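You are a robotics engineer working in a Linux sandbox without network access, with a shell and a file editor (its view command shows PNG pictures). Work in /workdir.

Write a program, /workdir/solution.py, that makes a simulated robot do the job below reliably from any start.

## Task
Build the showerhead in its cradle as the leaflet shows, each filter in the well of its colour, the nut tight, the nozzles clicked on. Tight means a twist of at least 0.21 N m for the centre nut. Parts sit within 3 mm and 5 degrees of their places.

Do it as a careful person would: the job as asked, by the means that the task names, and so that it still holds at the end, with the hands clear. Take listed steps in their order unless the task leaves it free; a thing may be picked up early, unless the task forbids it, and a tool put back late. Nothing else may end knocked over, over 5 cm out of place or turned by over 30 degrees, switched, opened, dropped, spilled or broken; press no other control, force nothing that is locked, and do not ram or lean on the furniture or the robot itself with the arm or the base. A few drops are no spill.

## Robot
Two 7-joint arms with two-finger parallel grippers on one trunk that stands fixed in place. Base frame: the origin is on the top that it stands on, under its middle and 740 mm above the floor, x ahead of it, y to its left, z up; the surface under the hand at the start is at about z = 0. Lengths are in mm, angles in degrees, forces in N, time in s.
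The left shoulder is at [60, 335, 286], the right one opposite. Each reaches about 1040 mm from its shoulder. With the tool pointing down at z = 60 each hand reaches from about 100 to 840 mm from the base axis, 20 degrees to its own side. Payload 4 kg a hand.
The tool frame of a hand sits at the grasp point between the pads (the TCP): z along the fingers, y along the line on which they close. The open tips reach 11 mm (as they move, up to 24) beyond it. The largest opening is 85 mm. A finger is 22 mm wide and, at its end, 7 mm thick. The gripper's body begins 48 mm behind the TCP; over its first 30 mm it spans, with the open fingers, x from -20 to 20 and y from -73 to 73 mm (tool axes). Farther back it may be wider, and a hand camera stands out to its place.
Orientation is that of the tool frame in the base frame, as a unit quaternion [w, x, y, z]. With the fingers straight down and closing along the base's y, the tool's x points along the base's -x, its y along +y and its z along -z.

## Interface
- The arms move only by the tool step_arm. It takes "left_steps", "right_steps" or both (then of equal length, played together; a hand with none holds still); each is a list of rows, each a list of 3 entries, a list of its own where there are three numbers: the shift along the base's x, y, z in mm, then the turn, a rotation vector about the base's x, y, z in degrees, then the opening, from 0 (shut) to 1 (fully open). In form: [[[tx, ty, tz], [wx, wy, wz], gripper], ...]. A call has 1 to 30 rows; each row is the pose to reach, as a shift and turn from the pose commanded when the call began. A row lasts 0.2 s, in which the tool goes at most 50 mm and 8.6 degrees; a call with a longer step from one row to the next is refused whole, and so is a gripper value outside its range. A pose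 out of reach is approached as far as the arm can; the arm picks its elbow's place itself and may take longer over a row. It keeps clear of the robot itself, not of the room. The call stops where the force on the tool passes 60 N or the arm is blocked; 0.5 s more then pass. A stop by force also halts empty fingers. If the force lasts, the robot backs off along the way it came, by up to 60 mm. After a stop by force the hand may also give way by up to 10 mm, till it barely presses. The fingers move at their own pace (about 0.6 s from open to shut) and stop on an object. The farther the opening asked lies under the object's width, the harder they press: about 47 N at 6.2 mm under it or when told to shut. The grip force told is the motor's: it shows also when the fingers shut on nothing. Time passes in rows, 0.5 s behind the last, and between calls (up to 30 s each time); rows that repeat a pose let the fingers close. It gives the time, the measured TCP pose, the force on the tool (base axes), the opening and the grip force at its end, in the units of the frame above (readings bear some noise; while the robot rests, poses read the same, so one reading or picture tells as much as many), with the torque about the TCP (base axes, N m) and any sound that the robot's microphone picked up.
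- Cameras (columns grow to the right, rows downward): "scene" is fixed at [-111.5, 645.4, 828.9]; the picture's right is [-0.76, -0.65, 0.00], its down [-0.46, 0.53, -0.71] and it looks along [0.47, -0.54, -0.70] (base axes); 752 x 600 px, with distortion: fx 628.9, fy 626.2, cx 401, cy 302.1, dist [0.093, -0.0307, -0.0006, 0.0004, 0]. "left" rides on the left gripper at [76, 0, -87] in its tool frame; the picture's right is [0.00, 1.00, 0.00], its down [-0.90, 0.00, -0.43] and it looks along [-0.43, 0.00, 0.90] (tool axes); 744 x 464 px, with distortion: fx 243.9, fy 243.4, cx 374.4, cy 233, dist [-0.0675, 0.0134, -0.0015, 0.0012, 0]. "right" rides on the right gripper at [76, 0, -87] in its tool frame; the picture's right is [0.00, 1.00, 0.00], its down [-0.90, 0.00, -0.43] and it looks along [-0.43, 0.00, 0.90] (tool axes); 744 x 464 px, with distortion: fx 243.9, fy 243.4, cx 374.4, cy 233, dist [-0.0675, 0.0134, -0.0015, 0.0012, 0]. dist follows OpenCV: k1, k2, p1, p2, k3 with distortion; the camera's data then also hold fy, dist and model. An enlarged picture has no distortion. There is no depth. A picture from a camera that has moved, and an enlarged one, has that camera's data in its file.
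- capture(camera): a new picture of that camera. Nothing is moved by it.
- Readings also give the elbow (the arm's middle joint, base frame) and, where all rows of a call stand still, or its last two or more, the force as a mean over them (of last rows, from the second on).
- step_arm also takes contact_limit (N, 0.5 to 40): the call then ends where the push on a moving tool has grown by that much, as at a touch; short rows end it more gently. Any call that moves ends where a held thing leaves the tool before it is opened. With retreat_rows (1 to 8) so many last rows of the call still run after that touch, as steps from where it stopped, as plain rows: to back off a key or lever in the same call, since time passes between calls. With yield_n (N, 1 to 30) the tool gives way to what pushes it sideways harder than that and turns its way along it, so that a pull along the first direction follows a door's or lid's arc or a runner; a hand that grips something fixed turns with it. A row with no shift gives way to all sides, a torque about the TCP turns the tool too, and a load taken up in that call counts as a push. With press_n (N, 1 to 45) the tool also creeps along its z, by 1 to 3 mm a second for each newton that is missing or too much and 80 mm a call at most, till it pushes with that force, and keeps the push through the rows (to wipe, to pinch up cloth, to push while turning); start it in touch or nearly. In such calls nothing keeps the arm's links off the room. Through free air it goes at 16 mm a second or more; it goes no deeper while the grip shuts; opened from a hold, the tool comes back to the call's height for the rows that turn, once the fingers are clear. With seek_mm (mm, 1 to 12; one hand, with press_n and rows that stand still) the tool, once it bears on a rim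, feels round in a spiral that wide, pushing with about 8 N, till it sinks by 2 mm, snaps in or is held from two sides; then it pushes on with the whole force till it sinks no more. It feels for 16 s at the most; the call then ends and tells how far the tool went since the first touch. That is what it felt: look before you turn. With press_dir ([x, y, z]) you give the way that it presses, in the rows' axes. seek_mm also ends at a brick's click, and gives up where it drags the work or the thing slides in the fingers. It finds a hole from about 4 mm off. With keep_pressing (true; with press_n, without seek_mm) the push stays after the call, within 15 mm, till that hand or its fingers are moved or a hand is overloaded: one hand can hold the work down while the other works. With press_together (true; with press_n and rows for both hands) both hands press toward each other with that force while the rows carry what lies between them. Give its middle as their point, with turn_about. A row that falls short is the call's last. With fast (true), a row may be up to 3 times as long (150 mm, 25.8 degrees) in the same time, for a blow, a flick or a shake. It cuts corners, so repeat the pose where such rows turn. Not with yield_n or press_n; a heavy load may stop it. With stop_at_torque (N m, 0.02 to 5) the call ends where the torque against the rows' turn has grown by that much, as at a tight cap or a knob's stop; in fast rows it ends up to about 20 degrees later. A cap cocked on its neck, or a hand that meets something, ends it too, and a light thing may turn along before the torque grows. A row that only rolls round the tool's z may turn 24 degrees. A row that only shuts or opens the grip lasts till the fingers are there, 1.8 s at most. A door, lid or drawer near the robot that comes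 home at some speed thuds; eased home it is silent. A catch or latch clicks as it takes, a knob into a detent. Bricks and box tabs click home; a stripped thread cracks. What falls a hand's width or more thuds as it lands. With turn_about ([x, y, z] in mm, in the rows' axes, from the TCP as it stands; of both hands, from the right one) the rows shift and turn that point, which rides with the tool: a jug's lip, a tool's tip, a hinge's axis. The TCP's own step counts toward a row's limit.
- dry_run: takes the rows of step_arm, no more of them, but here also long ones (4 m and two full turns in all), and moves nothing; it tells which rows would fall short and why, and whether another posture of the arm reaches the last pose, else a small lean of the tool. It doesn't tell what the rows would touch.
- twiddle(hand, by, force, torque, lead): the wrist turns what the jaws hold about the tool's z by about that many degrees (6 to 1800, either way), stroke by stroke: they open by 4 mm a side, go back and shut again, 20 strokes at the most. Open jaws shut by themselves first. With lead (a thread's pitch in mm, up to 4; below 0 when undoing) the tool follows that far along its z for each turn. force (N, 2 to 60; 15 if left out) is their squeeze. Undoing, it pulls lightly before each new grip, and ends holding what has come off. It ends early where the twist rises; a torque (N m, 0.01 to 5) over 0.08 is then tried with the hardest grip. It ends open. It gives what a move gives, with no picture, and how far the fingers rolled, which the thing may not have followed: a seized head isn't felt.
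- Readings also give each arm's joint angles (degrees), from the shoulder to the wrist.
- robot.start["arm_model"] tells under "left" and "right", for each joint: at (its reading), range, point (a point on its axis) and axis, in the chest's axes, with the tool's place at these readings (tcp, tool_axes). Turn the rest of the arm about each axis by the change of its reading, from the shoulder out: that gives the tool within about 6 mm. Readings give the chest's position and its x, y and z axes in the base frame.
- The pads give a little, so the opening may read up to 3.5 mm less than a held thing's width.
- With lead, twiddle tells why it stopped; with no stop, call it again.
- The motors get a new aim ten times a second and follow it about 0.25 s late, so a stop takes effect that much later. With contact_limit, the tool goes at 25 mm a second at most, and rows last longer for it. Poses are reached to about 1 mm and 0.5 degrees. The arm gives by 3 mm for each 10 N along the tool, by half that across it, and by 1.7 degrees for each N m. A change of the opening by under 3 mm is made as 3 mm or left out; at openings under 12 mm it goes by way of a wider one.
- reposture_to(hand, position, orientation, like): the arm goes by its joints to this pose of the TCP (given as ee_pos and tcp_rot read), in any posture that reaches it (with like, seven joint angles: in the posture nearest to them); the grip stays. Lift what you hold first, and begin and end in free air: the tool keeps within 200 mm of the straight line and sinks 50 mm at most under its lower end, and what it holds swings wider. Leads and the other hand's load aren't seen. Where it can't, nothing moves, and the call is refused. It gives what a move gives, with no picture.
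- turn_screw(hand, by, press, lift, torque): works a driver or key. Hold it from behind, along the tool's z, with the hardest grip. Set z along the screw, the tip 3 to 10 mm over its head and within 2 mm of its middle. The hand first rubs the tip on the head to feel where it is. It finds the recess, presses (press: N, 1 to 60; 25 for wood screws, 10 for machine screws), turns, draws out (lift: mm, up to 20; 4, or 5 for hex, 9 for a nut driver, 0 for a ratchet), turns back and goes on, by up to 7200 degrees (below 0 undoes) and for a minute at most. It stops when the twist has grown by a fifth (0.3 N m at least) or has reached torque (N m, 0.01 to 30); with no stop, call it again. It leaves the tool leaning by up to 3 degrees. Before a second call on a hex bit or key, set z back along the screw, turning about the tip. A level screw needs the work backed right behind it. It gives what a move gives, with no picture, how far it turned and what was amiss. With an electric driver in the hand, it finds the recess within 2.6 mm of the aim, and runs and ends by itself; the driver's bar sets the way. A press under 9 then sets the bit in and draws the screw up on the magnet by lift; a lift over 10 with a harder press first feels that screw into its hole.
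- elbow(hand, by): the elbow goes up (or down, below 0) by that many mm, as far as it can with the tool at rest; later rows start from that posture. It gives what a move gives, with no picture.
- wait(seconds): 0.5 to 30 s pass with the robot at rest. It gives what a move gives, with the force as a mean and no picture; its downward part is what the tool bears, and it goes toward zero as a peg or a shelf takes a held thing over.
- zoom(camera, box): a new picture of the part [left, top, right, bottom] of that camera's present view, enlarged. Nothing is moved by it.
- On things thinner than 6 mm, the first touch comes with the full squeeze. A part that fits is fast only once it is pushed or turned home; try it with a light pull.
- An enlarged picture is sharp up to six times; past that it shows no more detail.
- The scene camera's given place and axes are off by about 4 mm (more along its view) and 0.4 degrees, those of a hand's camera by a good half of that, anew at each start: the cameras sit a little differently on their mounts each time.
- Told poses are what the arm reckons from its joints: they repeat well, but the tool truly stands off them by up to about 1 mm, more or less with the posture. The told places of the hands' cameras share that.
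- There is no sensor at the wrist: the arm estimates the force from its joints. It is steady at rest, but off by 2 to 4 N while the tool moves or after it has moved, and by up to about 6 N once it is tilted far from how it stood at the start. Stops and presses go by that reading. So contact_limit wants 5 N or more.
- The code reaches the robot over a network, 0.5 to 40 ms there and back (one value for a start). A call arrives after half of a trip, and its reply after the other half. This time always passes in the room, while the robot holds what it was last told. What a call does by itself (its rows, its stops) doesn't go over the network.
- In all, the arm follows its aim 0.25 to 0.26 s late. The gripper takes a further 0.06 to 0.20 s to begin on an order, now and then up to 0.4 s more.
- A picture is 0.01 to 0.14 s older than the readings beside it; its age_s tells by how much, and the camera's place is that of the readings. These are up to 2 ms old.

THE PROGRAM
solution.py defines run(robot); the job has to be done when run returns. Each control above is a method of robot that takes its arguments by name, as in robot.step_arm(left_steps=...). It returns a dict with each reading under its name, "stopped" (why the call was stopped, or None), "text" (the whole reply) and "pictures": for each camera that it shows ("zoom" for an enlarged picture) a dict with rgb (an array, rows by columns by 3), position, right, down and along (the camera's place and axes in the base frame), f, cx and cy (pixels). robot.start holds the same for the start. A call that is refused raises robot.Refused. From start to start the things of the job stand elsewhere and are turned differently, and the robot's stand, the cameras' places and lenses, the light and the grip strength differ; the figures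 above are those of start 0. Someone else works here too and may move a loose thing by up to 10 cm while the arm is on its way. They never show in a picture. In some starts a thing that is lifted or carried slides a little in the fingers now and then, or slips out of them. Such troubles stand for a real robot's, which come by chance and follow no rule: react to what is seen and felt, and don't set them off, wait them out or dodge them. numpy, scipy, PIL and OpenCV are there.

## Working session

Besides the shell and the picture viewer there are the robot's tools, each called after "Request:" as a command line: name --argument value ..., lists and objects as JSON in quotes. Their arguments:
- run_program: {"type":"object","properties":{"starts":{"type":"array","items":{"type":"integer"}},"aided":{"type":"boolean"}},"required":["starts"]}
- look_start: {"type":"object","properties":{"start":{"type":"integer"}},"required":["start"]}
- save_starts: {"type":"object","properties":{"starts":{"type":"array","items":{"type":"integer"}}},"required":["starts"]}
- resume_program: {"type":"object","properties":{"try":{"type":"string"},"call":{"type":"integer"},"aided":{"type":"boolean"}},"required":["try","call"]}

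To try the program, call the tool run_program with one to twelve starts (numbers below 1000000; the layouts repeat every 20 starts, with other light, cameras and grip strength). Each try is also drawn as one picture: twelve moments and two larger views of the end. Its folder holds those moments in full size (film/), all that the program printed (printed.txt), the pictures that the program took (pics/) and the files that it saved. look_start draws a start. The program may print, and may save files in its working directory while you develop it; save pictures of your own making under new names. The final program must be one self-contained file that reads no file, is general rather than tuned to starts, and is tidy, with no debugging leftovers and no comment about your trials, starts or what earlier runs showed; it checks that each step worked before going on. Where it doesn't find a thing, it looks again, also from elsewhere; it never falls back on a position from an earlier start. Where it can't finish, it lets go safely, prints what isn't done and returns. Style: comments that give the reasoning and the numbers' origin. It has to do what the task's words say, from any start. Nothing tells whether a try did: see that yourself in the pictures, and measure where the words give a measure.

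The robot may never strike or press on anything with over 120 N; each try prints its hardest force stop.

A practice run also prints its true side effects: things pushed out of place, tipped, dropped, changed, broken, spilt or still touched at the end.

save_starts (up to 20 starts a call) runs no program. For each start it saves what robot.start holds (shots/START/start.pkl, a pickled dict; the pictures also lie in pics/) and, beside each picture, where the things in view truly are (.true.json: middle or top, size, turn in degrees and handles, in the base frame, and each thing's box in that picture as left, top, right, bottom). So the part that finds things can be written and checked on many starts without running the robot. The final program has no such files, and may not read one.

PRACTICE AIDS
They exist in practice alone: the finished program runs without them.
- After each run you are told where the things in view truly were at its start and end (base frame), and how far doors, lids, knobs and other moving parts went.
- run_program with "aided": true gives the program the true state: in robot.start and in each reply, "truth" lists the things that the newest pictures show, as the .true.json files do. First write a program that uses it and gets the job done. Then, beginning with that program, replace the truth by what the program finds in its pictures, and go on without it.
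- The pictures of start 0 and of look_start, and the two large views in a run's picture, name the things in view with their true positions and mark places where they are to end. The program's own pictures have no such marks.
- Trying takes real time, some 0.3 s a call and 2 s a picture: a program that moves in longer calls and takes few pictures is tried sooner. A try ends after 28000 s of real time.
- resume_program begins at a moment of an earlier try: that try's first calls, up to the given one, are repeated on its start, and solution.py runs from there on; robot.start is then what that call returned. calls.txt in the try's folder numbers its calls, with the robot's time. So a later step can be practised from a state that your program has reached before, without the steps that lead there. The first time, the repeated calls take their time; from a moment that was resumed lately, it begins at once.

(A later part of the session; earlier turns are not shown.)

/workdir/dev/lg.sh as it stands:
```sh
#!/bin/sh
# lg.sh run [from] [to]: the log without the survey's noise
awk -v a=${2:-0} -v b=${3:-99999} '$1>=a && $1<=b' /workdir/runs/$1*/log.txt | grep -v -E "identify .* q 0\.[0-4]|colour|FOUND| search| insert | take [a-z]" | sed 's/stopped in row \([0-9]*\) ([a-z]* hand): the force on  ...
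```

```bash
cd /workdir; cat dev/src/8_build.py; cat dev/spy.py
```

```text
# --------------------------------------------------------------------------------- assembly

NUT_PITCH = 1.25  # an M8 stud
NUT_TORQUE = 0.32  # the 0.21 N m asked for, with a margin for the wrist's estimate
PLATE_TURN = 30.0  # the leaflet shows the handle midway between two nozzles
FIRM_PUSH = 46.0  # push fits take up to 45 N; one more step still stays under the arm's stop at 60


@dataclass(eq=False)
class Seat:
    """Where a part belongs."""
    kind: Kind
    carrier: Shape  # BODY or PLATE
    at: np.ndarray  # the part's underside, in the carrier's frame
    entry: float  # how far over that the part meets the post, well or spigot
    sticks: float = 0.0  # how far over it a light push leaves the part, for it has to be pressed or screwed on
    filled: bool = False


class Builder(Handler):
    """Puts the parts on their seats."""

    def __init__(self, robot):
        super().__init__(robot)
        self.steps = []

    def build(self):
        self.survey()
        if self.room.body is None:
            raise Stuck("the showerhead's body is nowhere to be seen")
        wells = self.read_wells()
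        self.steps = [[Seat(POST_SEAL, BODY, UP * BOWL_FLOOR, POST_TOP - BOWL_FLOOR, 50)],
                      [Seat(kind, BODY, wells[kind.colour], 8.6) for kind in FILTERS],
                      [Seat(DIFFUSER_DISC, BODY, UP * 42, POST_TOP - 42)],
                      [Seat(SPRAY_PLATE, BODY, UP * BOWL_RIM, POST_TOP - BOWL_RIM)],
                      [Seat(CENTRE_NUT, PLATE, UP * PLATE.height, 10, 7.5)],
                      [Seat(NOZZLES, PLATE, spigot, 7, 5.7) for spigot in SPIGOTS]]
        for seats in self.steps:
            for seat in seats:
                self.fill(seat)

    def read_wells(self):
        """Which well has which colour."""
        for height in (150, 200, 120):
            arm = self.begin_best(self.view_options(self.room.body.at, height), "the bowl").arm
            with contextlib.suppress(Setback):
                self.measure_carrier(BODY)
                body, shot = self.room.body, arm.zoom(self.room.body.at + UP * 25, 60)
                rim = np.array([polar(14.5, angle, 8.6) for angle in range(0, 360, 10)])
                wells = {colour_name(shot, body.to_world(well + rim)): well for well in WELLS}
                if set(wells) == {kind.colour for kind in FILTERS}:
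                    return wells
        raise Stuck("the wells' colours cannot be told apart")

    def fill(self, seat):
        """Brings a part onto the seat, and starts over after each setback."""
        for _ in range(12):
            try:
                part = self.bring(seat)
                if part is None:
                    continue
                if seat.kind is CENTRE_NUT:
                    self.screw_home(part, seat)
                else:
                    self.push_home(part, seat)
                seat.filled = part.seated = True
                return
            except Setback as setback:
                print(f"{seat.kind.name}: {setback}; trying again")
                self.recover()
        raise Stuck(f"the {seat.kind.name} would not go onto its seat")

    def bring(self, seat):
        """Returns the part that is now on the seat's axis with the hand over it, or None if it has to be taken anew."""
        parts = self.find(seat.kind)
        for part in parts:
            # A part that already sticks there is never pulled: the light body would come out of its cradle with it.
            if seat.sticks and self.is_over(part, seat):
                self.begin_best(self.seat_options(part, seat), "the showerhead")
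                return part
        self.take(parts[0])
        if self.insert(seat):
            return parts[0]
        self.set_down()
        return None

    def recover(self):
        """Leaves the working hand empty and clear of things."""
        arm = self.arm
        with contextlib.suppress(Setback):
            if arm.aim.at[2] < 130:
                arm.move(arm.aim @ Pose(-UP * 30), step=12)
        with contextlib.suppress(Setback):
            if arm.part:
                self.measure_grip()
        for _ in range(3):
            with contextlib.suppress(Setback):
                if arm.part:
                    self.set_down()
            if arm.part and not arm.holds():
                arm.part.pose = arm.measured() @ arm.grip
                self.lose(arm.part, "has slipped")
                arm.part = None
        if arm.part:
            raise Stuck(f"the {arm.part.kind.name} cannot be set down")

    def carrier(self, shape):
        return self.room.body if shape is BODY else next(part.pose for part in self.room.parts if part.kind is SPRAY_PLATE)

    def measure_carrier(self, shape):
        """Measures the body or the plate with the working hand's camera, so that this hand's own errors drop out."""
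        pose = self.carrier(shape)
        others = [pair for pair in self.room.solids(pose.at) if pair[0] is not shape]
        shot = self.arm.zoom(pose.to_world(shape.middle), 66)
        # Once nozzles hide its spigots, the plate looks the same every 10 degrees; by then the nut keeps it from turning.
        spin = 3 if any(part.kind is NOZZLES and part.seated for part in self.room.parts) else 30
        fit = fit_shape(shot, shape, [pose], grid(span(5, 1), span(5, 1), [0]), [9, 9, 1, 0.3, 0.3, spin], others)
        if fit.quality < 0.4:
            raise Setback("the showerhead cannot be made out")
        pose.at, pose.axes = fit.pose.at, fit.pose.axes

    def target(self, seat):
        carrier = self.carrier(seat.carrier)
        return Pose(carrier.to_world(seat.at), turn(z=carrier.yaw + PLATE_TURN))

    def holding(self, target, heading, height):
        """The tool's pose that holds the part upright, that high over the target, at about that heading."""
        arm = self.arm
        axes = tool_axes(heading)
        axes = shortest_turn(axes @ arm.grip.axes[:, 2], UP) @ axes
        if arm.part.kind is SPRAY_PLATE:
            axes = turn(z=wrap(target.yaw - Pose(axes=axes @ arm.grip.axes).yaw, PLATE.period)) @ axes
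        return Pose(target.at + UP * height - axes @ arm.grip.at, axes)

    def held_straight(self):
        """Whether the part sits so in the fingers that they stay clear of what is round its seat."""
        arm = self.arm
        kind = arm.part.kind
        if kind.two_ended and arm.grip.tilt < 90:
            arm.grip = kind.shape.turned_over(arm.grip)
        tips = arm.grip.to_local(UP * 24)
        return arm.grip.tilt > 172 and norm(tips[:2]) < (1.3 if kind is CENTRE_NUT else 3.5) and -2.2 < tips[2] - kind.tips < 5

    def headings(self, arm, seat):
        """Off the middle there is room for the fingers only along the circle of wells or spigots."""
        middle = self.carrier(seat.carrier).at
        if norm(seat.at[:2]):
            return bearing(self.target(seat).at - middle) + np.array([0, 180])
        return bearing(middle - arm.shoulder) + span(90, 30)

    def seat_options(self, part, seat):
        """Poses for an empty hand over a part that is on its seat's axis."""
        at = self.target(seat).at + UP * (seat.sticks + seat.kind.tips + 24 + LOOK_BACK)
        tools = [(arm, Pose(at, tool_axes(heading))) for arm in self.arms for heading in self.headings(arm, seat)]
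        return [Option(self.effort(arm, tool), arm, [tool], part.kind.width + 8) for arm, tool in tools]

    def insert(self, seat):
        """Lowers the held part onto its seat. Tells whether it went there; if not, it has to be taken anew."""
        arm, kind = self.arm, seat.kind
        if not self.held_straight():
            return False
        target, obstacles, options = self.target(seat), self.room.obstacles(arm.part), []
        for heading in self.headings(arm, seat):
            poses = [self.holding(target, heading, height) for height in (seat.entry + 12, 0)]
            if kind.ledge:  # a disc would hide the bowl, so the hand stops short with the camera over it
                poses.insert(0, Pose([*(target.at - polar(95, heading_of(poses[0])))[:2], 150], poses[0].axes))
            gap = clearance(obstacles, poses[-1], kind.width + 5)
            options.append(Option(self.effort(arm, poses[0]) + 3 * max(0, 1.5 - gap), arm, poses, arm.opening))
        heading = heading_of(self.begin_best(options, "the showerhead").poses[0])
        for attempt in range(3):
            self.measure_grip()
            if not self.held_straight():
                return False
            if attempt == 0 or not kind.ledge:
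                self.measure_carrier(seat.carrier)
                target = self.target(seat)
            if attempt == 0 and kind.ledge:
                arm.move(self.holding(target, heading, seat.entry + 12))
                self.measure_grip()
            arm.move(self.holding(target, heading, seat.entry + 3), step=10)
            # The seal slides in its light grip before a push is felt, so it is only taken just past where it binds.
            arm.touch(self.holding(target, heading, seat.sticks - (3 if kind.soft else 6)), 8)
            arm.part.pose = arm.measured() @ arm.grip
            proud = self.height_over(arm.part, seat) - seat.sticks
            if arm.reply.get("heard") or (-4 < proud < 1.2 if seat.sticks else proud < 5):
                return True
            arm.move(self.holding(target, heading, seat.entry + 12), step=8)
        return False

    # What a part needs once it is on its seat

    def height_over(self, part, seat):
        return part.pose.at[2] - self.target(seat).at[2]

    def is_over(self, part, seat):
        """Whether the part is on the post or spigot, or in the well, however far down."""
        aside = norm((part.middle - self.target(seat).at)[:2])
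        return aside < 5 and part.pose.tilt < 16 and -4 < self.height_over(part, seat) < seat.entry + 0.5

    def check(self, part, seat):
        """Looks at the part on its seat. Tells whether it is home: within 1.8 of the 3 mm and 3 of the 5 degrees allowed."""
        shape, target = part.kind.shape, self.target(seat)
        expected = target.shifted(UP * max(0, self.height_over(part, seat)))
        shot, fits = self.arm.zoom(expected.to_world(shape.middle), shape.radius + 16), []
        for tilts in (grid([0], [0]), grid(span(12, 6), span(12, 6))):
            guesses = [expected.turned(turn(*tilt), expected.to_world(shape.middle)) for tilt in tilts]
            fits.append(fit_shape(shot, shape, guesses, grid(span(2, 1), span(2, 1), span(5, 1)), [1, 1, 3, 2, 2, 30],
                                  self.room.solids(target.at, part)))
            if fits[0].quality > (0.6 if part.kind.ledge else 0.75):
                break
        if best_of(fits).quality < 0.4:
            raise self.lose(part, "is not to be seen on its seat")
        part.pose = best_of(fits).pose
        if not self.is_over(part, seat):
            raise Setback(f"the {part.kind.name} has missed its seat")
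        return self.height_over(part, seat) < 1.8 and part.pose.tilt < 3

    def push_home(self, part, seat):
        """Presses the part down as it is held, if it needs that, and then from above for as long as it stands proud."""
        arm, kind = self.arm, seat.kind
        if arm.part:
            if not kind.soft and self.height_over(part, seat) > 1.5:
                arm.press(arm.measured().shifted(-UP * (self.height_over(part, seat) + 1)), FIRM_PUSH)
                part.pose = arm.measured() @ arm.grip
            self.let_go(5 if kind in FILTERS else 8)
        for _ in range(3):
            if self.check(part, seat):
                return
            home = Pose(self.target(seat).at + UP * (kind.shape.height + 24), tool_axes(heading_of(arm.aim)))
            looking, opening = Pose([*home.at[:2], arm.aim.at[2]], home.axes), arm.opening
            arm.opening = 15 if kind is POST_SEAL else 0  # 15 mm: the tips straddle the 12 mm post
            arm.follow([looking] * 3)
            arm.move(home.shifted(UP * (self.height_over(part, seat) + 2)), step=12)
            arm.press(home.shifted(-UP * 3), FIRM_PUSH)
            part.pose = self.target(seat).shifted(UP * (arm.measured().at - home.at))
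            arm.move(looking, step=15)
            arm.set_opening(opening)
        raise Setback(f"the {kind.name} does not go home")

    def screw_home(self, part, seat):
        """Runs the nut down its six turns of thread and tightens it."""
        arm, stopped = self.arm, None
        for _ in range(16):
            if arm.part is None:  # the hand strays up the nut as it twiddles, so it is set right after each few strokes
                home = self.check(part, seat)
                heading = bearing(part.middle - arm.shoulder)
                arm.move(Pose(part.pose.at + UP * (part.kind.tips + 24), tool_axes(heading)), step=8)
                if home and stopped and any(arm.twist_on(NUT_TORQUE) > NUT_TORQUE - 0.05 for _ in range(2)):
                    arm.move(arm.aim.shifted(UP * LOOK_BACK), step=12)
                    return
            arm.reply = self.robot.twiddle(hand=arm.side, by=540, force=20, torque=NUT_TORQUE, lead=NUT_PITCH)
            arm.aim, arm.part, stopped = arm.measured(), None, arm.reply["stopped"]
            part.pose = part.pose.shifted(-UP * NUT_PITCH * arm.reply["fingers rolled"] / 360)
            arm.set_opening(part.kind.width + 12)
        raise Setback("the nut does not come tight")

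    def finish(self):
        """Lets go of anything still held, as low as can be, and takes both hands away."""
        with contextlib.suppress(Setback, Stuck):
            self.recover()
        for arm in (self.arm, *self.arms):
            with contextlib.suppress(Setback):
                if not arm.is_at(arm.rest, 20, 10):
                    self.travel(arm, arm.rest)


def run(robot):
    builder = Builder(robot)
    try:
        builder.build()
        print("The showerhead is built.")
    except (Setback, Stuck, robot.Refused) as trouble:
        left = [seat.kind.name for seats in builder.steps for seat in seats if not seat.filled]
        print(f"Stopped, because {trouble}. Not fitted: {', '.join(left) or 'any part'}.")
    builder.finish()

# ======== development logging (not part of the final program)
import pickle, time, sys, builtins
LOG=open('log.txt','w'); STATE={'t':0,'n':0,'k':0}
def log(*a): builtins.print('%d %.0fs'%(STATE['n'],STATE['t']),*a,file=LOG,flush=True)
MAXSET=5; MAXT=1250; np.set_printoptions(suppress=True)
def print(*a): builtins.print(*a); log('PRINT',*a); STATE['k']+=1
CALLS=open('trace.txt','w')
class Proxy:
    def __init__(s,r): s._r=r; s.start=r.start; s.Refused=r.Refused
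    def __getattr__(s,name):
        f=getattr(s._r,name)
        def call(**kw):
            if STATE['k']>MAXSET or STATE['t']>MAXT: builtins.print('DEV ABORT'); sys.exit(0)
            r=f(**kw); STATE['n']+=1; STATE['t']=r.get('t') or STATE['t']
            h=kw.get('hand') or ('left' if 'left_steps' in kw else 'right' if 'right_steps' in kw else None)
            a={k:(v if not k.endswith('steps') else (len(v),np.round(v[-1][0],1).tolist(),np.round(v[-1][1],1).tolist(),round(v[-1][2]*85,1))) for k,v in kw.items()}
            extra=[l for l in r['text'].split('\n') if not l.startswith(('left_','right_','chest','t:','stops so')) and 'joints allow' not in l] if name not in('zoom','capture') else ''
            builtins.print(STATE['n'],name,a,'->',*([r.get('t')]+[r.get(h+'_'+k) for k in('ee_pos','wrist_force','width','grasp_force','joint angles')] if h and 't' in r else []),extra,file=CALLS,flush=True)
            if name=='step_arm': STATE['peak']=STATE.get('f'); STATE['f']=r.get(h+'_wrist_force')
            if name=='elbow': log('  elbow',h,r.get(h+'_elbow'),r.get(h+'_joint angles'))
            if r.get('heard'): log('HEARD',r['heard'])
            if name=='twiddle': log('twiddle',r['stopped'],r.get('fingers rolled'),r.get(h+'_ee_pos'),r.get(h+'_torque'))
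            if 'contact_limit' in kw: log('touch',kw['contact_limit'],(r['stopped'] or '')[:60],r.get(h+'_ee_pos'),r.get(h+'_width'))
            return r
        return call
def _save(shot):
    if not hasattr(shot,'name'):
        shot.name='s%04d'%STATE['n']
        d={k:(v if not isinstance(v,Pose) else (v.at,v.axes)) for k,v in shot.__dict__.items() if k not in('tones','_blurred','rgb')}
        d['jpg']=cv2.imencode('.jpg',shot.rgb,[cv2.IMWRITE_JPEG_QUALITY,97,cv2.IMWRITE_JPEG_SAMPLING_FACTOR,cv2.IMWRITE_JPEG_SAMPLING_FACTOR_444])[1]
        pickle.dump(('shot',d),SHOTS); SHOTS.flush()
    return shot.name
SHOTS=open('shots.pkl','wb')
NAMES={id(v):k for k,v in list(globals().items()) if isinstance(v,Shape)}
def _plain(x):
    if isinstance(x,Pose): return {'P':(x.at,x.axes)}
    if isinstance(x,Shape): return {'S':NAMES[id(x)]}
    return [_plain(y) for y in x] if isinstance(x,(list,tuple)) else x
def _logged(fn):
    def g(shot,shape,*a,**k):
        t0=time.process_time(); f=fn(shot,shape,*a,**k); fr=sys._getframe(1)
        while fr.f_code.co_name in('<genexpr>','<dictcomp>','<listcomp>','best_of'): fr=fr.f_back
        who=fr.f_code.co_name
        if who!='recognise':
            n=_save(shot); pickle.dump(('fit',n,who,NAMES[id(shape)],f.pose.at,f.pose.axes,f.quality),SHOTS); pickle.dump(('args',n,fn.__name__,_plain((shape,)+a),_plain(list(k.items()))),SHOTS); SHOTS.flush()
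            x=''
            if who=='measure_grip': gp=shot.tool.inverse()@f.pose; x='grip %s swing %.1f'%(gp.at.round(1),np.degrees(np.arctan2(gp.axes[0,2],-gp.axes[2,2])))
            log(' fit',n,who,NAMES[id(shape)],f.pose.at.round(1),'tilt %.1f yaw %.1f q %.2f'%(f.pose.tilt,f.pose.yaw,f.quality),x,'(%.1fs)'%(time.process_time()-t0))
        return f
    return g
fit_shape=_logged(fit_shape); recognise=_logged(recognise)
_cn=colour_name
def colour_name(shot,points):
    c=_cn(shot,points); r,g,b=np.median(sample(shot.tones,shot.project(points)),0); log('  colour',c,'r-g %.2f b-g %.2f g %.0f'%(r-g,b-g,np.exp(g)-25),sys._getframe(2).f_code.co_name); return c
def _traced(cls,name):
    fn=getattr(cls,name)
    def g(self,*a,**k):
        t0=time.process_time()
        if name not in('begin_best','calibrate'): log(name,*[getattr(x,'name',None) or getattr(x,'side',None) or getattr(getattr(x,'kind',None),'name','') for x in a])
        try: r=fn(self,*a,**k)
        except Setback as e: log('  setback in',name,e); raise
        if name=='begin_best': log('  chose',a[1],r.arm.side,'cost %.1f lean %d head %.0f open %.0f'%(r.cost,r.lean,heading_of(r.poses[-1]),r.opening),r.poses[-1].at.round(0),'failed',sum(o.cost==np.inf for o in a[0]),'(%.1fs)'%(time.process_time()-t0))
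        if name=='calibrate': log('calibrated',self.calibrated,self.correction.at.round(2).tolist(),turn_vector(self.correction.axes).round(2).tolist())
        if name=='survey':
            im=np.uint8(np.dstack([self.room.free*255,~self.room.blocked*255,self.room.free*255])); cv2.imwrite('map.png',im[::-1,::-1])
            log('FOUND',[(p.kind.name,p.pose.at.round(0).tolist()) for p in self.room.parts],self.room.body and (self.room.body.at.round(1),round(self.room.body.yaw,1)))
        if name in('fill','survey','read_wells'): _snapshot(self)
        return r
    setattr(cls,name,g)
def _snapshot(b):
    P=lambda p:p and (p.at,p.axes); r=b.room
    pickle.dump(dict(parts=[(KINDS.index(p.kind),P(p.pose),p.seated) for p in r.parts],body=P(r.body),free=np.packbits(r.free),blocked=np.packbits(r.blocked),tall=r.tall.astype(np.float16),on_table=r.on_table,corr=[P(a.correction) for a in b.arms],arm=b.arms.index(b.arm)),open('state%d.pkl'%STATE['n'],'wb'))
for _n in('survey','look_over','begin_best','take','set_down','search'): _traced(Handler,_n)
for _n in('fill','insert','recover','push_home','screw_home','read_wells'): _traced(Builder,_n)
_traced(Arm,'calibrate')
_press=Arm.press
def _p(self,goal,force):
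    n=STATE['n']; r=_press(self,goal,force); log('  press',STATE['n']-n,'calls; off goal',(self.measured().at-goal.at).round(1),'peak',STATE.get('peak')); return r
Arm.press=_p
_tw=Arm.twist_on
def _t(self,q):
    n=STATE['n']; r=_tw(self,q); log('  twist_on',STATE['n']-n,'calls',round(r,2)); return r
Arm.twist_on=_t
_run=run
def run(robot):
    pickle.dump(robot.start,open('start.pkl','wb'))
    _run(Proxy(robot))
```

```bash
cd /workdir; cat dev/lib.py dev/see.py dev/resume.py dev/ed.py
```

```text
import glob,pickle,json,time,sys
exec(''.join(open(f).read() for f in sorted(glob.glob('/workdir/dev/src/[1-9]*.py'))))
def survey(n):
    f=glob.glob(f'/workdir/runs/012_start{n}/survey.pkl')[0]
    return [Shot(p,Pose(*c),Pose(*t)) for p,c,t in pickle.load(open(f,'rb'))]
def truth(n):
    T={}
    for f in glob.glob(f'/workdir/shots/{n%20}/pics/*.true.json'):
        d=json.load(open(f))
        for t in (d if isinstance(d,list) else d['things']): T[t['name'],round(t['centre'][0]),round(t['centre'][1])]=t
    return list(T.values())
STARTS=[24,45,66,87,109,132,155,178]
ARGS={}
def unplain(x):
    if isinstance(x,dict): return Pose(*x['P']) if 'P' in x else globals()[x['S']]
    return [unplain(y) for y in x] if isinstance(x,list) else x
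def replay(run,i,shot):
    fn,a,k=ARGS[run,i]; return globals()[fn](shot,*unplain(a),**dict(unplain(k)))
def load(run):
    shots,fits={},[]
    f=open(glob.glob(f'/workdir/runs/{run}*/shots.pkl')[0],'rb')
    while True:
        try: e=pickle.load(f)
        except Exception: break
        if e[0]=='shot': shots[e[1]['name']]=e[1]
        elif e[0]=='args': ARGS[run,len(fits)-1]=e[2:]
        else: fits.append(e[1:])
    return shots,fits
def mkshot(d):
    s=Shot.__new__(Shot); s.__dict__.update(d); s.rgb=cv2.imdecode(d['jpg'],1); s.camera=Pose(*d['camera']); s.tool=Pose(*d['tool'])
    s.tones=np.log(s.rgb.astype(np.float32)+25); s._blurred={}; return s
def draw(s,items,label=''):
    im=s.rgb.copy()
    for shape,pose in items:
        pts,_=visible_edges(s,shape,pose,True)
        for u in s.project(pose.to_world(pts)): cv2.circle(im,tuple(int(v) for v in u*16),20,(255,0,0),-1,cv2.LINE_AA,4)
    cv2.putText(im,label,(4,22),0,.75,(255,255,0),2,cv2.LINE_AA); return im
def sheet(ims,cols,w,out='/tmp/m.png'):
    ims=[cv2.resize(i,(w,int(w*.624)),interpolation=cv2.INTER_AREA) for i in ims]
    while len(ims)%cols: ims.append(ims[0]*0)
    cv2.imwrite(out,np.vstack([np.hstack(ims[i:i+cols]) for i in range(0,len(ims),cols)])[...,::-1])
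class FakeRobot:
    Refused=ValueError
    def __init__(s,start): s.start=start
    def dry_run(s,**k): return {'text':'ok'}
def offline(run,state):
    d=glob.glob(f'/workdir/runs/{run}*')[0]+'/'; s=pickle.load(open(d+'state%d.pkl'%state,'rb'))
    b=Builder(FakeRobot(pickle.load(open(d+'start.pkl','rb')))); r=b.room
    r.parts=[Part(KINDS[k],Pose(*p),seated) for k,p,seated in s['parts']]; r.body=Pose(*s['body'])
    U=lambda a:np.unpackbits(a)[:r.free.size].reshape(r.free.shape).astype(bool)
    r.free,r.blocked,r.tall,r.on_table=U(s['free']),U(s['blocked']),s['tall'].astype(float),s['on_table']
    for a in b.arms: a.aim=a.rest
    b.arm=b.arms[s['arm']]; return b
np.set_printoptions(suppress=True)
# see.py run cols width shot...
exec(open('/workdir/dev/lib.py').read())
shots,fits=load(sys.argv[1]); ims=[]
for n in sys.argv[4:]:
    n='s%04d'%int(n); f=max((f for f in fits if f[0]==n),key=lambda f:f[-1])
    ims.append(draw(mkshot(shots[n]),[(globals()[f[2]],Pose(f[3],f[4]))],'%s %s %s %.2f'%(n,f[1],f[2],f[5])))
sheet(ims,int(sys.argv[2]),int(sys.argv[3]))

def restore(robot,run,state):
    d='/workdir/runs/%s/'%run
    s=pickle.load(open(d+'state%d.pkl'%state,'rb'))
    robot=Proxy(robot); robot.start=pickle.load(open(d+'start.pkl','rb'))
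    b=Builder(robot); r=b.room; rep=robot.wait(seconds=0.5)
    r.parts=[Part(KINDS[k],Pose(*p),seated) for k,p,seated in s['parts']]; r.body=Pose(*s['body'])
    U=lambda a:np.unpackbits(a)[:r.free.size].reshape(r.free.shape).astype(bool)
    r.free,r.blocked,r.tall,r.on_table=U(s['free']),U(s['blocked']),s['tall'].astype(float),s['on_table']
    for a,c in zip(b.arms,s['corr']):
        a.reply=rep; a.aim=a.measured(); a.correction=Pose(*c); a.calibrated=True; a.opening=min(85.0,a.read('width'))
    b.arm=b.arms[s['arm']]
    return b
def true_of(reply,name):
    return [t for t in reply.get('truth',[]) if name in t['name']]
def sub(f,*pairs):
    import glob
    p=glob.glob(f'/workdir/dev/src/{f}_*.py')[0] if isinstance(f,int) else '/workdir/dev/'+f; s=open(p).read()
    for a,b in zip(pairs[::2],pairs[1::2]):
        if isinstance(a,tuple):
            i=s.index(a[0]); j=s.index(a[1],i) if a[1] else len(s); s=s[:i]+b+s[j:]
        else:
            assert a in s,(f,a); s=s.replace(a,b)
    open(p,'w').write(s)
```

```bash
cd /workdir; for n in 223 225; do echo == $n; grep -n "fill nozzle" runs/021_start$n/log.txt | head -1; L=$(grep "fill spray plate" runs/021_start$n/log.txt | head -1 | cut -d' ' -f1); dev/lg.sh 021_start$n $L | grep -v twiddle | head -90; done
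```

```text
== 223
242:276 485s fill nozzle
211 245s check DIFFUSER [320.2 -0.5 41.2] tilt 0.6 yaw 30.3 q 0.78 
211 245s fill spray plate
213 248s chose the spray plate left cost 0.1 lean 0 head -60 open 44 [ 355. -257. 49.] failed 0
214 248s take PLATE [ 354.1 -257.5 0.3] tilt 0.1 yaw 20.0 q 0.72 
216 252s touch 10 [354.3, -257.6, 49.6] 44.5
220 257s chose the showerhead left cost 0.0 lean 0 head -50 open 0 [320. -0. 87.] failed 0
221 257s measure_grip PLATE [257.9 72.5 100.9] tilt 0.2 yaw 30.2 q 0.73 grip [-0.4 -0.2 49.4] swing -0.0
222 257s measure_carrier BODY [319.9 -0.3 -0.7] tilt 0.1 yaw 0.8 q 0.86 
224 260s measure_grip PLATE [320.6 -0.9 93.8] tilt 0.2 yaw 30.7 q 0.74 grip [-0.4 -0.2 49.3] swing -0.0
226 265s touch 8 stop18 [320.0, -0.5, 87.4] 25.6
226 265s push_home spray plate spray plate
229 267s check PLATE [319.9 0. 38.2] tilt 0.0 yaw 30.7 q 0.72 
229 267s fill centre nut
233 276s chose the centre nut right cost 4.0 lean 0 head 45 open 46 [126. 217. 27.] failed 0
234 276s take NUT [127.1 216.7 -0.8] tilt 0.0 yaw -15.7 q 0.88 
234 276s take NUT [129. 218.5 17.5] tilt 180.0 yaw -13.4 q 0.51 
236 279s touch 10 [127.5, 216.8, 26.2] 46.4
240 284s chose the showerhead right cost 0.4 lean 0 head 22 open 0 [320. 0. 101.] failed 0
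241 284s measure_grip NUT [320.9 -0.4 94.9] tilt 0.4 yaw -39.0 q 0.75 grip [ 0. 0. 28.2] swing 0.0
242 284s measure_carrier PLATE [320. -0.4 37.6] tilt 0.1 yaw 30.5 q 0.65 
244 287s touch 8 stop4 [320.4, -0.4, 108.1] 28.1
244 287s screw_home centre nut centre nut
247 325s check NUT [320.3 -1.3 77.8] tilt 0.0 yaw 61.1 q 0.82 
252 369s check NUT [320.5 -1.1 76. ] tilt 0.3 yaw 63.3 q 0.80 
257 412s check NUT [321. -0.4 73.8] tilt 0.5 yaw 62.5 q 0.79 
262 455s check NUT [321.4 0.6 71.9] tilt 0.2 yaw 73.6 q 0.81 
267 475s check NUT [321.2 0.1 71.7] tilt 0.1 yaw 60.5 q 0.79 
275 484s twist_on 7 calls 0.44
276 485s fill nozzle
278 490s chose the nozzle right cost 0.1 lean 0 head 60 open 38 [335. 113. 27.] failed 0
279 490s take NOZZLE [335.5 112. -0.9] tilt 0.0 yaw 4.2 q 0.94 
279 490s take NOZZLE [335.5 112.1 12.7] tilt 179.9 yaw 17.3 q 0.50 
281 493s touch 10 [335.2, 111.6, 26.9] 39.6
285 498s chose the showerhead right cost 0.5 lean 0 head 30 open 0 [351. 18. 89.] failed 0
286 498s measure_grip NOZZLE [352.2 18. 80.1] tilt 0.1 yaw -25.9 q 0.69 grip [ 0.6 0.1 27.8] swing 0.1
287 498s measure_carrier PLATE [320.6 0.2 37.7] tilt 0.2 yaw 28.9 q 0.66 
289 501s touch 8 stop4 [351.7, 18.0, 95.2] 19.6
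289 501s push_home nozzle nozzle
296 509s HEARD snap
297 510s press 8 calls; off goal [ 0.8 -0.4 0.4] peak [0.5, -3.1, 26.7]
300 512s check NOZZLE [352.5 17.7 62.6] tilt 5.2 yaw 36.8 q 0.77 
314 528s press 12 calls; off goal [-1.2 -0.4 2.9] peak [-10.0, -8.4, 49.5]
317 530s check NOZZLE [352.4 17.6 62. ] tilt 0.1 yaw 36.9 q 0.90 
317 530s fill nozzle
319 535s chose the nozzle right cost 0.5 lean 0 head 75 open 38 [283. 110. 27.] failed 0
320 535s take NOZZLE [281.5 109. -0.4] tilt 0.0 yaw -33.7 q 0.95 
320 535s take NOZZLE [281.5 109. 13.2] tilt 179.9 yaw -29.8 q 0.50 
322 538s touch 10 [280.8, 109.3, 27.2] 38.0
326 543s chose the showerhead right cost 0.6 lean 0 head 89 open 0 [321. 36. 89.] failed 0
327 543s measure_grip NOZZLE [320.8 36.1 79.9] tilt 0.4 yaw -20.1 q 0.73 grip [-0.3 0.1 28.2] swing 0.2
328 543s measure_carrier PLATE [320.5 0.1 38.1] tilt 0.2 yaw 29.0 q 0.66 
330 546s touch 8 stop4 [321.3, 37.3, 95.4] 20.0
330 546s push_home nozzle nozzle
339 556s press 9 calls; off goal [-0.2 0.9 -1. ] peak [-2.9, -0.5, 30.2]
342 558s check NOZZLE [321.3 36.3 60.6] tilt 1.3 yaw 53.3 q 0.32 
342 558s check NOZZLE [321.2 35.7 64.1] tilt 15.3 yaw 32.2 q 0.86 
348 566s HEARD snap
349 567s press 5 calls; off goal [ 0.8 -2.1 4. ] peak [0.5, -8.4, 16.3]
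352 570s check NOZZLE [321.2 36. 62.9] tilt 1.7 yaw 33.2 q 0.87 
352 570s fill nozzle
354 574s chose the nozzle right cost 0.4 lean 0 head 75 open 38 [193. -52. 27.] failed 0
355 574s take NOZZLE [193.5 -51.5 0. ] tilt 0.1 yaw -14.6 q 0.92 
355 574s take NOZZLE [193.5 -51.6 13.4] tilt 179.9 yaw -20.8 q 0.47 
357 577s touch 10 [193.5, -50.9, 27.6] 38.0
361 584s chose the showerhead right cost 1.9 lean 0 head 149 open 0 [290. 19. 89.] failed 0
362 584s measure_grip NOZZLE [290.2 18.3 79.9] tilt 0.4 yaw 60.1 q 0.71 grip [-1.1 0.1 28.3] swing 0.2
363 584s measure_carrier PLATE [319.5 1.4 39. ] tilt 0.2 yaw 29.8 q 0.48 
365 586s touch 8 stop4 [288.0, 20.1, 95.7] 19.6
365 586s push_home nozzle nozzle
371 593s HEARD snap
372 594s press 7 calls; off goal [ 0.4 -0.5 -2.4] peak [-2.4, -2.8, 19.2]
375 596s check NOZZLE [289.8 18.4 62.2] tilt 5.1 yaw 59.9 q 0.85 
387 610s press 10 calls; off goal [-0.1 0.6 1.4] peak [0.1, -3.6, 45.1]
390 612s check NOZZLE [289.1 18.9 61.7] tilt 0.4 yaw 60.0 q 0.87 
390 612s fill nozzle
392 619s chose the nozzle right cost 1.0 lean 0 head 75 open 38 [ 386. -112. 27.] failed 0
393 619s take NOZZLE [ 385.6 -112.3 -0.7] tilt 0.1 yaw 19.8 q 0.94 
393 619s take NOZZLE [ 385.6 -112.3 12.8] tilt 179.8 yaw 44.5 q 0.50 
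395 622s touch 10 [386.0, -112.3, 26.8] 38.0
399 628s chose the showerhead right cost 1.0 lean 0 head 30 open 0 [288. -16. 91.] failed 0
400 628s measure_grip NOZZLE [288.7 -16.7 82.3] tilt 0.3 yaw -25.4 q 0.71 grip [-0.3 0.1 27.5] swing -0.0
401 628s measure_carrier PLATE [320.3 -0.3 36.9] tilt 0.3 yaw 28.9 q 0.70 
403 630s touch 8 stop4 [289.6, -17.3, 94.2] 19.6
403 630s push_home nozzle nozzle
408 636s HEARD snap
409 637s press 6 calls; off goal [-0.3 0.2 1.4] peak [-0.8, -3.6, 20.6]
412 639s check NOZZLE [288.8 -17.3 62.1] tilt 2.6 yaw 93.1 q 0.90 
412 639s fill nozzle
416 648s chose the nozzle left cost 3.2 lean 0 head -75 open 38 [ 197. -197. 27.] failed 0
417 648s take NOZZLE [ 197.6 -197.1 0.2] tilt 0.0 yaw 0.7 q 0.95 
== 225
241:343 547s fill nozzle
272 294s check DIFFUSER [272.5 100.3 40.8] tilt 0.8 yaw 31.5 q 0.72 
272 294s fill spray plate
274 298s chose the spray plate left cost 0.0 lean 0 head -60 open 44 [305. -81. 49.] failed 0
275 298s take PLATE [305.2 -80.3 -0.8] tilt 0.2 yaw -1.7 q 0.68 
277 301s touch 10 [305.5, -80.0, 49.3] 43.7
281 306s chose the showerhead left cost 0.6 lean 0 head -29 open 0 [272. 100. 88.] failed 0
282 306s measure_grip PLATE [188.4 146.5 98.7] tilt 0.2 yaw 29.4 q 0.69 grip [-0.1 -0.1 51.1] swing -0.2
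283 306s measure_carrier BODY [272.4 100.1 -1.1] tilt 0.5 yaw -3.0 q 0.69 
285 309s measure_grip PLATE [271.6 100. 94.4] tilt 0.2 yaw 27.1 q 0.69 grip [-0.1 -0.2 51.1] swing -0.1
287 316s touch 8 stop19 [272.3, 99.4, 88.5] 25.9
287 316s push_home spray plate spray plate
290 318s check PLATE [272.9 99.6 37.1] tilt 0.3 yaw 27.1 q 0.68 
290 318s fill centre nut
292 326s chose the centre nut left cost 2.7 lean 0 head 120 open 46 [408. 267. 27.] failed 0
293 326s take NUT [407.2 266.9 -0.9] tilt 0.2 yaw 2.3 q 0.87 
293 326s take NUT [405.9 269.1 17.6] tilt 179.9 yaw -26.2 q 0.51 
295 329s touch 10 [407.5, 267.0, 26.7] 46.1
299 333s elbow left [277.9, 237.9, 634.1] [24.4, 33.9, 19.2, 124.5, -25.4, 25.2, -105.1]
301 340s chose the showerhead left cost 1.5 lean 0 head -48 open 0 [273. 100. 100.] failed 0
302 340s measure_grip NUT [272.8 100.1 93.9] tilt 0.5 yaw -172.3 q 0.79 grip [ 0.1 0.1 27.5] swing -0.5
303 340s measure_carrier PLATE [272.8 99.3 37.3] tilt 0.4 yaw 27.1 q 0.68 
305 343s touch 8 stop4 [272.2, 98.9, 106.7] 27.6
305 343s screw_home centre nut centre nut
308 380s check NUT [270.8 100.3 78. ] tilt 0.6 yaw 58.8 q 0.82 
313 423s check NUT [271. 99.7 75.9] tilt 0.4 yaw 57.3 q 0.81 
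318 466s check NUT [270.8 100.1 74.5] tilt 0.6 yaw 67.1 q 0.78 
323 510s check NUT [270.8 100.2 72.2] tilt 0.2 yaw 66.8 q 0.81 
328 528s check NUT [270.9 100.3 71.9] tilt 0.4 yaw 55.0 q 0.70 
328 528s check NUT [270.9 100.3 71.9] tilt 0.4 yaw 55.0 q 0.70 
342 545s twist_on 13 calls 0.35
343 547s fill nozzle
345 552s chose the nozzle left cost 0.4 lean 0 head 270 open 38 [191. 3. 27.] failed 0
346 552s take NOZZLE [188.2 1.6 -0.5] tilt 0.1 yaw 16.0 q 0.87 
346 552s take NOZZLE [188.2 1.7 12.8] tilt 179.9 yaw -6.9 q 0.48 
348 555s touch 10 [188.2, 1.6, 27.2] 37.7
352 562s chose the showerhead left cost 1.8 lean 0 head 27 open 0 [305. 116. 89.] failed 0
353 562s measure_grip NOZZLE [305.2 116.2 79.4] tilt 0.5 yaw 133.4 q 0.73 grip [-0.2 0. 28.2] swing -0.2
354 562s measure_carrier PLATE [271.8 101.7 37.1] tilt 0.3 yaw 11.1 q 0.63 
356 566s touch 8 stop4 [307.5, 107.9, 92.9] 19.7
356 566s push_home nozzle nozzle
366 577s press 10 calls; off goal [ 0.2 -0.5 4.4] peak [-1.9, -0.3, 54.7]
369 579s check NOZZLE [307.8 107.7 61.2] tilt 0.4 yaw 11.0 q 0.89 
369 579s fill nozzle
371 584s chose the nozzle left cost 0.8 lean 0 head 0 open 38 [356. 224. 27.] failed 0
372 584s take NOZZLE [355.5 223.1 -0.9] tilt 0.2 yaw -25.3 q 0.93 
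372 584s take NOZZLE [355.5 223.1 12.6] tilt 179.9 yaw -25.7 q 0.50 
374 587s touch 10 [355.5, 223.5, 27.2] 38.4
378 595s chose the showerhead left cost 1.7 lean 0 head 251 open 0 [283. 136. 89.] failed 0
379 595s measure_grip NOZZLE [283.5 136.3 80.1] tilt 0.2 yaw -133.6 q 0.76 grip [-0.5 -0. 28. ] swing -0.2
380 595s measure_carrier PLATE [271.2 99.6 39.6] tilt 0.3 yaw 10.9 q 0.32 
380 595s PRINT nozzle: the showerhead cannot be made out; trying again
380 595s recover
382 597s measure_grip NOZZLE [283.8 135.7 110.4] tilt 0.2 yaw -133.5 q 0.76 grip [-0.3 0. 27.7] swing -0.3
382 597s set_down
384 600s chose a free spot on the table left cost 0.7 lean 0 head -80 open 0 [330. 220. 28.] failed 0
385 600s measure_grip NOZZLE [329.7 220.6 11.7] tilt 0.3 yaw -105.4 q 0.73 grip [-0.5 0. 27.9] swing -0.1
386 602s touch 7 stop6 [329.9, 219.9, 27.2] 19.9
390 608s chose the nozzle left cost 0.6 lean 0 head -75 open 38 [330. 221. 27.] failed 0
391 608s take NOZZLE [330.7 220.5 -0.5] tilt 0.2 yaw -105.1 q 0.87 
391 608s take NOZZLE [330.7 220.4 13.3] tilt 179.7 yaw -104.4 q 0.50 
393 611s touch 10 [330.6, 220.5, 26.9] 38.4
397 617s chose the showerhead left cost 0.9 lean 0 head 251 open 0 [283. 136. 89.] failed 0
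398 617s measure_grip NOZZLE [283.8 135.3 80. ] tilt 0.8 yaw -139.3 q 0.75 grip [ 0.2 -0. 27.7] swing -0.6
399 617s measure_carrier PLATE [271.5 99.7 39.7] tilt 0.3 yaw 10.8 q 0.32 
399 617s PRINT nozzle: the showerhead cannot be made out; trying again
399 617s recover
401 619s measure_grip NOZZLE [283.7 135.6 109.9] tilt 0.9 yaw -139.0 q 0.73 grip [ 0.2 0. 27.7] swing -0.7
401 619s set_down
403 622s chose a free spot on the table left cost 0.7 lean 0 head -80 open 0 [330. 220. 28.] failed 0
404 622s measure_grip NOZZLE [329.8 220.9 12.3] tilt 0.4 yaw -110.6 q 0.74 grip [ 0.1 -0. 27.7] swing -0.6
405 624s touch 7 stop6 [329.7, 220.3, 27.0] 19.7
409 630s chose the nozzle left cost 0.6 lean 0 head -75 open 38 [330. 220. 27.] failed 0
410 630s take NOZZLE [330.5 220.4 -0.4] tilt 0.3 yaw -110.5 q 0.88 
410 630s take NOZZLE [330.5 220.2 13.6] tilt 179.8 yaw -96.4 q 0.51 
412 633s touch 10 [330.7, 220.7, 27.1] 38.4
416 639s chose the showerhead left cost 0.9 lean 0 head 251 open 0 [283. 136. 89.] failed 0
417 639s measure_grip NOZZLE [284. 135.6 79.1] tilt 0.1 yaw -139.3 q 0.75 grip [ 0.2 -0. 28.5] swing -0.1
418 639s measure_carrier PLATE [271.7 99.6 39.3] tilt 0.3 yaw 10.8 q 0.32 
418 639s PRINT nozzle: the showerhead cannot be made out; trying again
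418 639s recover
420 641s measure_grip NOZZLE [283.7 135.5 109.9] tilt 0.2 yaw -139.1 q 0.74 grip [ 0.3 -0. 28.4] swing -0.2
420 641s set_down
422 644s chose a free spot on the table left cost 0.7 lean 0 head -80 open 0 [330. 220. 28.] failed 0
423 644s measure_grip NOZZLE [329.3 220.3 11.6] tilt 0.3 yaw -110.5 q 0.74 grip [ 0.2 0. 28.4] swing 0.0
424 646s touch 7 stop6 [330.2, 220.2, 27.7] 19.7
428 652s chose the nozzle left cost 0.6 lean 0 head -75 open 38 [330. 220. 27.] failed 0
429 652s take NOZZLE [331.2 220.1 -0.4] tilt 0.2 yaw -110.4 q 0.87 
429 652s take NOZZLE [331.2 219.9 13.4] tilt 179.8 yaw -99.5 q 0.50 
431 656s touch 10 [331.0, 220.4, 26.7] 38.4
435 661s chose the showerhead left cost 0.9 lean 0 head 251 open 0 [283. 136. 89.] failed 0
```

```bash
cd /workdir; python3 dev/see.py 021_start225 2 744 303 354 369 380; ls runs/021_start225; cat runs/021_start225/printed.txt | tail -30
```

```text
calls.txt
film
film.png
log.txt
map.png
pics
printed.txt
shots.pkl
solution.py
start.pkl
state144.pkl
state160.pkl
state178.pkl
state195.pkl
state253.pkl
state272.pkl
state290.pkl
state343.pkl
state35.pkl
state369.pkl
state40.pkl
trace.txt
nozzle: the showerhead cannot be made out; trying again
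nozzle: the showerhead cannot be made out; trying again
nozzle: the showerhead cannot be made out; trying again
nozzle: the showerhead cannot be made out; trying again
nozzle: the showerhead cannot be made out; trying again
nozzle: the showerhead cannot be made out; trying again
DEV ABORT
```

View /tmp/m.png

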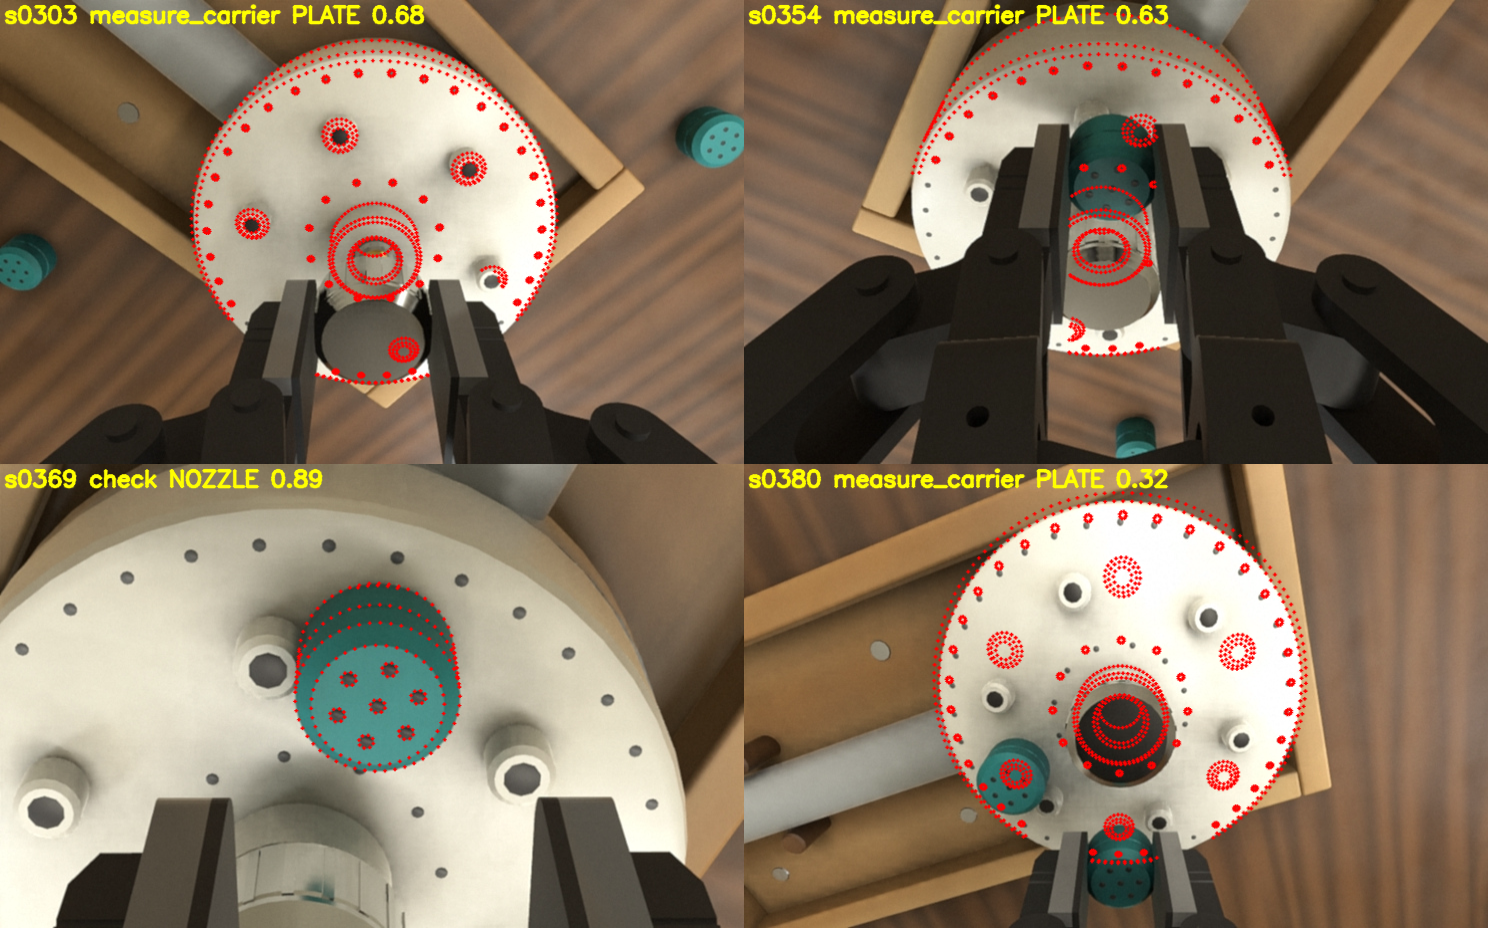

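```bash
cd /workdir; echo == 223; dev/lg.sh 021_start223 412 | head -50; echo == 224; grep -n "missed" runs/021_start224/log.txt; echo == 220;  grep -n "not to be seen" runs/021_start220/log.txt; echo == 229;  grep -n "not to be seen" runs/021_start229/log.txt
```

```text
== 223
412 639s check NOZZLE [288.8 -17.3 62.1] tilt 2.6 yaw 93.1 q 0.90 
412 639s fill nozzle
416 648s chose the nozzle left cost 3.2 lean 0 head -75 open 38 [ 197. -197. 27.] failed 0
417 648s take NOZZLE [ 197.6 -197.1 0.2] tilt 0.0 yaw 0.7 q 0.95 
417 648s take NOZZLE [ 197.6 -197.2 13.9] tilt 179.9 yaw 19.6 q 0.51 
419 651s touch 10 [197.3, -197.4, 26.4] 38.3
423 656s chose the showerhead left cost 0.8 lean 0 head 269 open 0 [320. -36. 88.] failed 0
424 656s measure_grip NOZZLE [320.6 -35.9 79.4] tilt 0.3 yaw -15.4 q 0.80 grip [-0.4 0. 27.1] swing -0.1
425 656s measure_carrier PLATE [320.6 0.2 38. ] tilt 0.2 yaw 29.1 q 0.63 
427 659s touch 8 stop4 [320.2, -36.6, 94.8] 19.6
427 659s push_home nozzle nozzle
433 666s HEARD snap
434 666s press 7 calls; off goal [-0.2 -0.6 0.6] peak [-0.7, 0.4, 18.6]
437 669s check NOZZLE [320.2 -36.4 63. ] tilt 2.8 yaw 44.1 q 0.91 
437 669s fill nozzle
439 673s chose the nozzle left cost 0.4 lean 0 head -45 open 38 [406. 177. 27.] failed 0
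440 673s take NOZZLE [405.2 177.5 0. ] tilt 0.0 yaw -5.0 q 0.90 
440 673s take NOZZLE [405.2 177.5 13.5] tilt 180.0 yaw -18.5 q 0.51 
442 677s touch 10 [404.9, 177.3, 26.9] 38.3
446 682s chose the showerhead left cost 0.7 lean 0 head -31 open 0 [352. -18. 89.] failed 0
447 682s measure_grip NOZZLE [352.1 -18.7 80.7] tilt 0.2 yaw 9.4 q 0.77 grip [ 0.4 0. 26.9] swing -0.2
448 682s measure_carrier PLATE [320.5 -0.3 37.8] tilt 0.1 yaw 29.3 q 0.68 
450 685s touch 8 stop4 [351.5, -18.6, 94.6] 20.0
450 685s push_home nozzle nozzle
460 696s press 10 calls; off goal [ 1. -0.8 -1.2] peak [1.8, 0.6, 32.5]
463 698s check NOZZLE [351.8 -19. 61.6] tilt 0.2 yaw 90.2 q 0.35 
463 698s check NOZZLE [351.1 -18.7 65. ] tilt 16.3 yaw 61.8 q 0.90 
463 698s setback in push_home the nozzle has missed its seat
463 698s PRINT nozzle: the nozzle has missed its seat; trying again
463 698s recover
466 708s chose the nozzle left cost 26.5 lean 0 head 2 open 38 [358. -22. 91.] failed 0
467 708s take NOZZLE [351.1 -18.6 65.1] tilt 16.3 yaw 61.8 q 0.94 
467 708s take NOZZLE [354.5 -20.4 78.2] tilt 163.5 yaw 94.9 q 0.50 
469 711s touch 10 [357.7, -21.9, 90.8] 38.3
474 716s chose the showerhead left cost 0.5 lean 0 head -31 open 0 [351. -19. 89.] failed 0
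475 716s measure_grip NOZZLE [351.5 -18.4 81.5] tilt 0.2 yaw 29.0 q 0.76 grip [-0.1 0. 27.3] swing 0.1
476 716s measure_carrier PLATE [319.2 -3.8 37.7] tilt 0.1 yaw 26.5 q 0.26 
476 716s PRINT nozzle: the showerhead cannot be made out; trying again
476 716s recover
478 717s measure_grip NOZZLE [351.5 -18.6 110.1] tilt 0.1 yaw 29.1 q 0.79 grip [-0.1 0. 27.2] swing 0.0
478 717s set_down
480 720s chose a free spot on the table left cost 0.2 lean 0 head -40 open 0 [ 350. -140. 27.] failed 0
481 720s measure_grip NOZZLE [ 350.2 -139.6 11. ] tilt 0.2 yaw 19.7 q 0.79 grip [-0.1 0. 27.3] swing 0.1
482 722s touch 7 stop6 [350.7, -140.3, 27.1] 20.0
486 728s chose the nozzle left cost 0.2 lean 0 head -45 open 38 [ 351. -140. 27.] failed 0
487 728s take NOZZLE [ 350.3 -140.3 0.1] tilt 0.2 yaw 19.7 q 0.94 
487 728s take NOZZLE [ 350.4 -140.4 13.7] tilt 179.8 yaw 54.9 q 0.52 
489 732s touch 10 [350.1, -140.5, 27.2] 37.6
493 737s chose the showerhead left cost 0.3 lean 0 head -31 open 0 [352. -19. 89.] failed 0
494 737s measure_grip NOZZLE [351.8 -18.7 80.8] tilt 0.3 yaw 34.2 q 0.76 grip [ 0.1 0. 27.3] swing 0.1
== 224
434:539 891s   setback in push_home the nozzle has missed its seat
435:539 891s PRINT nozzle: the nozzle has missed its seat; trying again
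== 220
389:545 765s   setback in push_home the nozzle is not to be seen on its seat
390:545 765s PRINT nozzle: the nozzle is not to be seen on its seat; trying again
== 229
282:340 580s   setback in push_home the nozzle is not to be seen on its seat
283:340 580s PRINT nozzle: the nozzle is not to be seen on its seat; trying again
```

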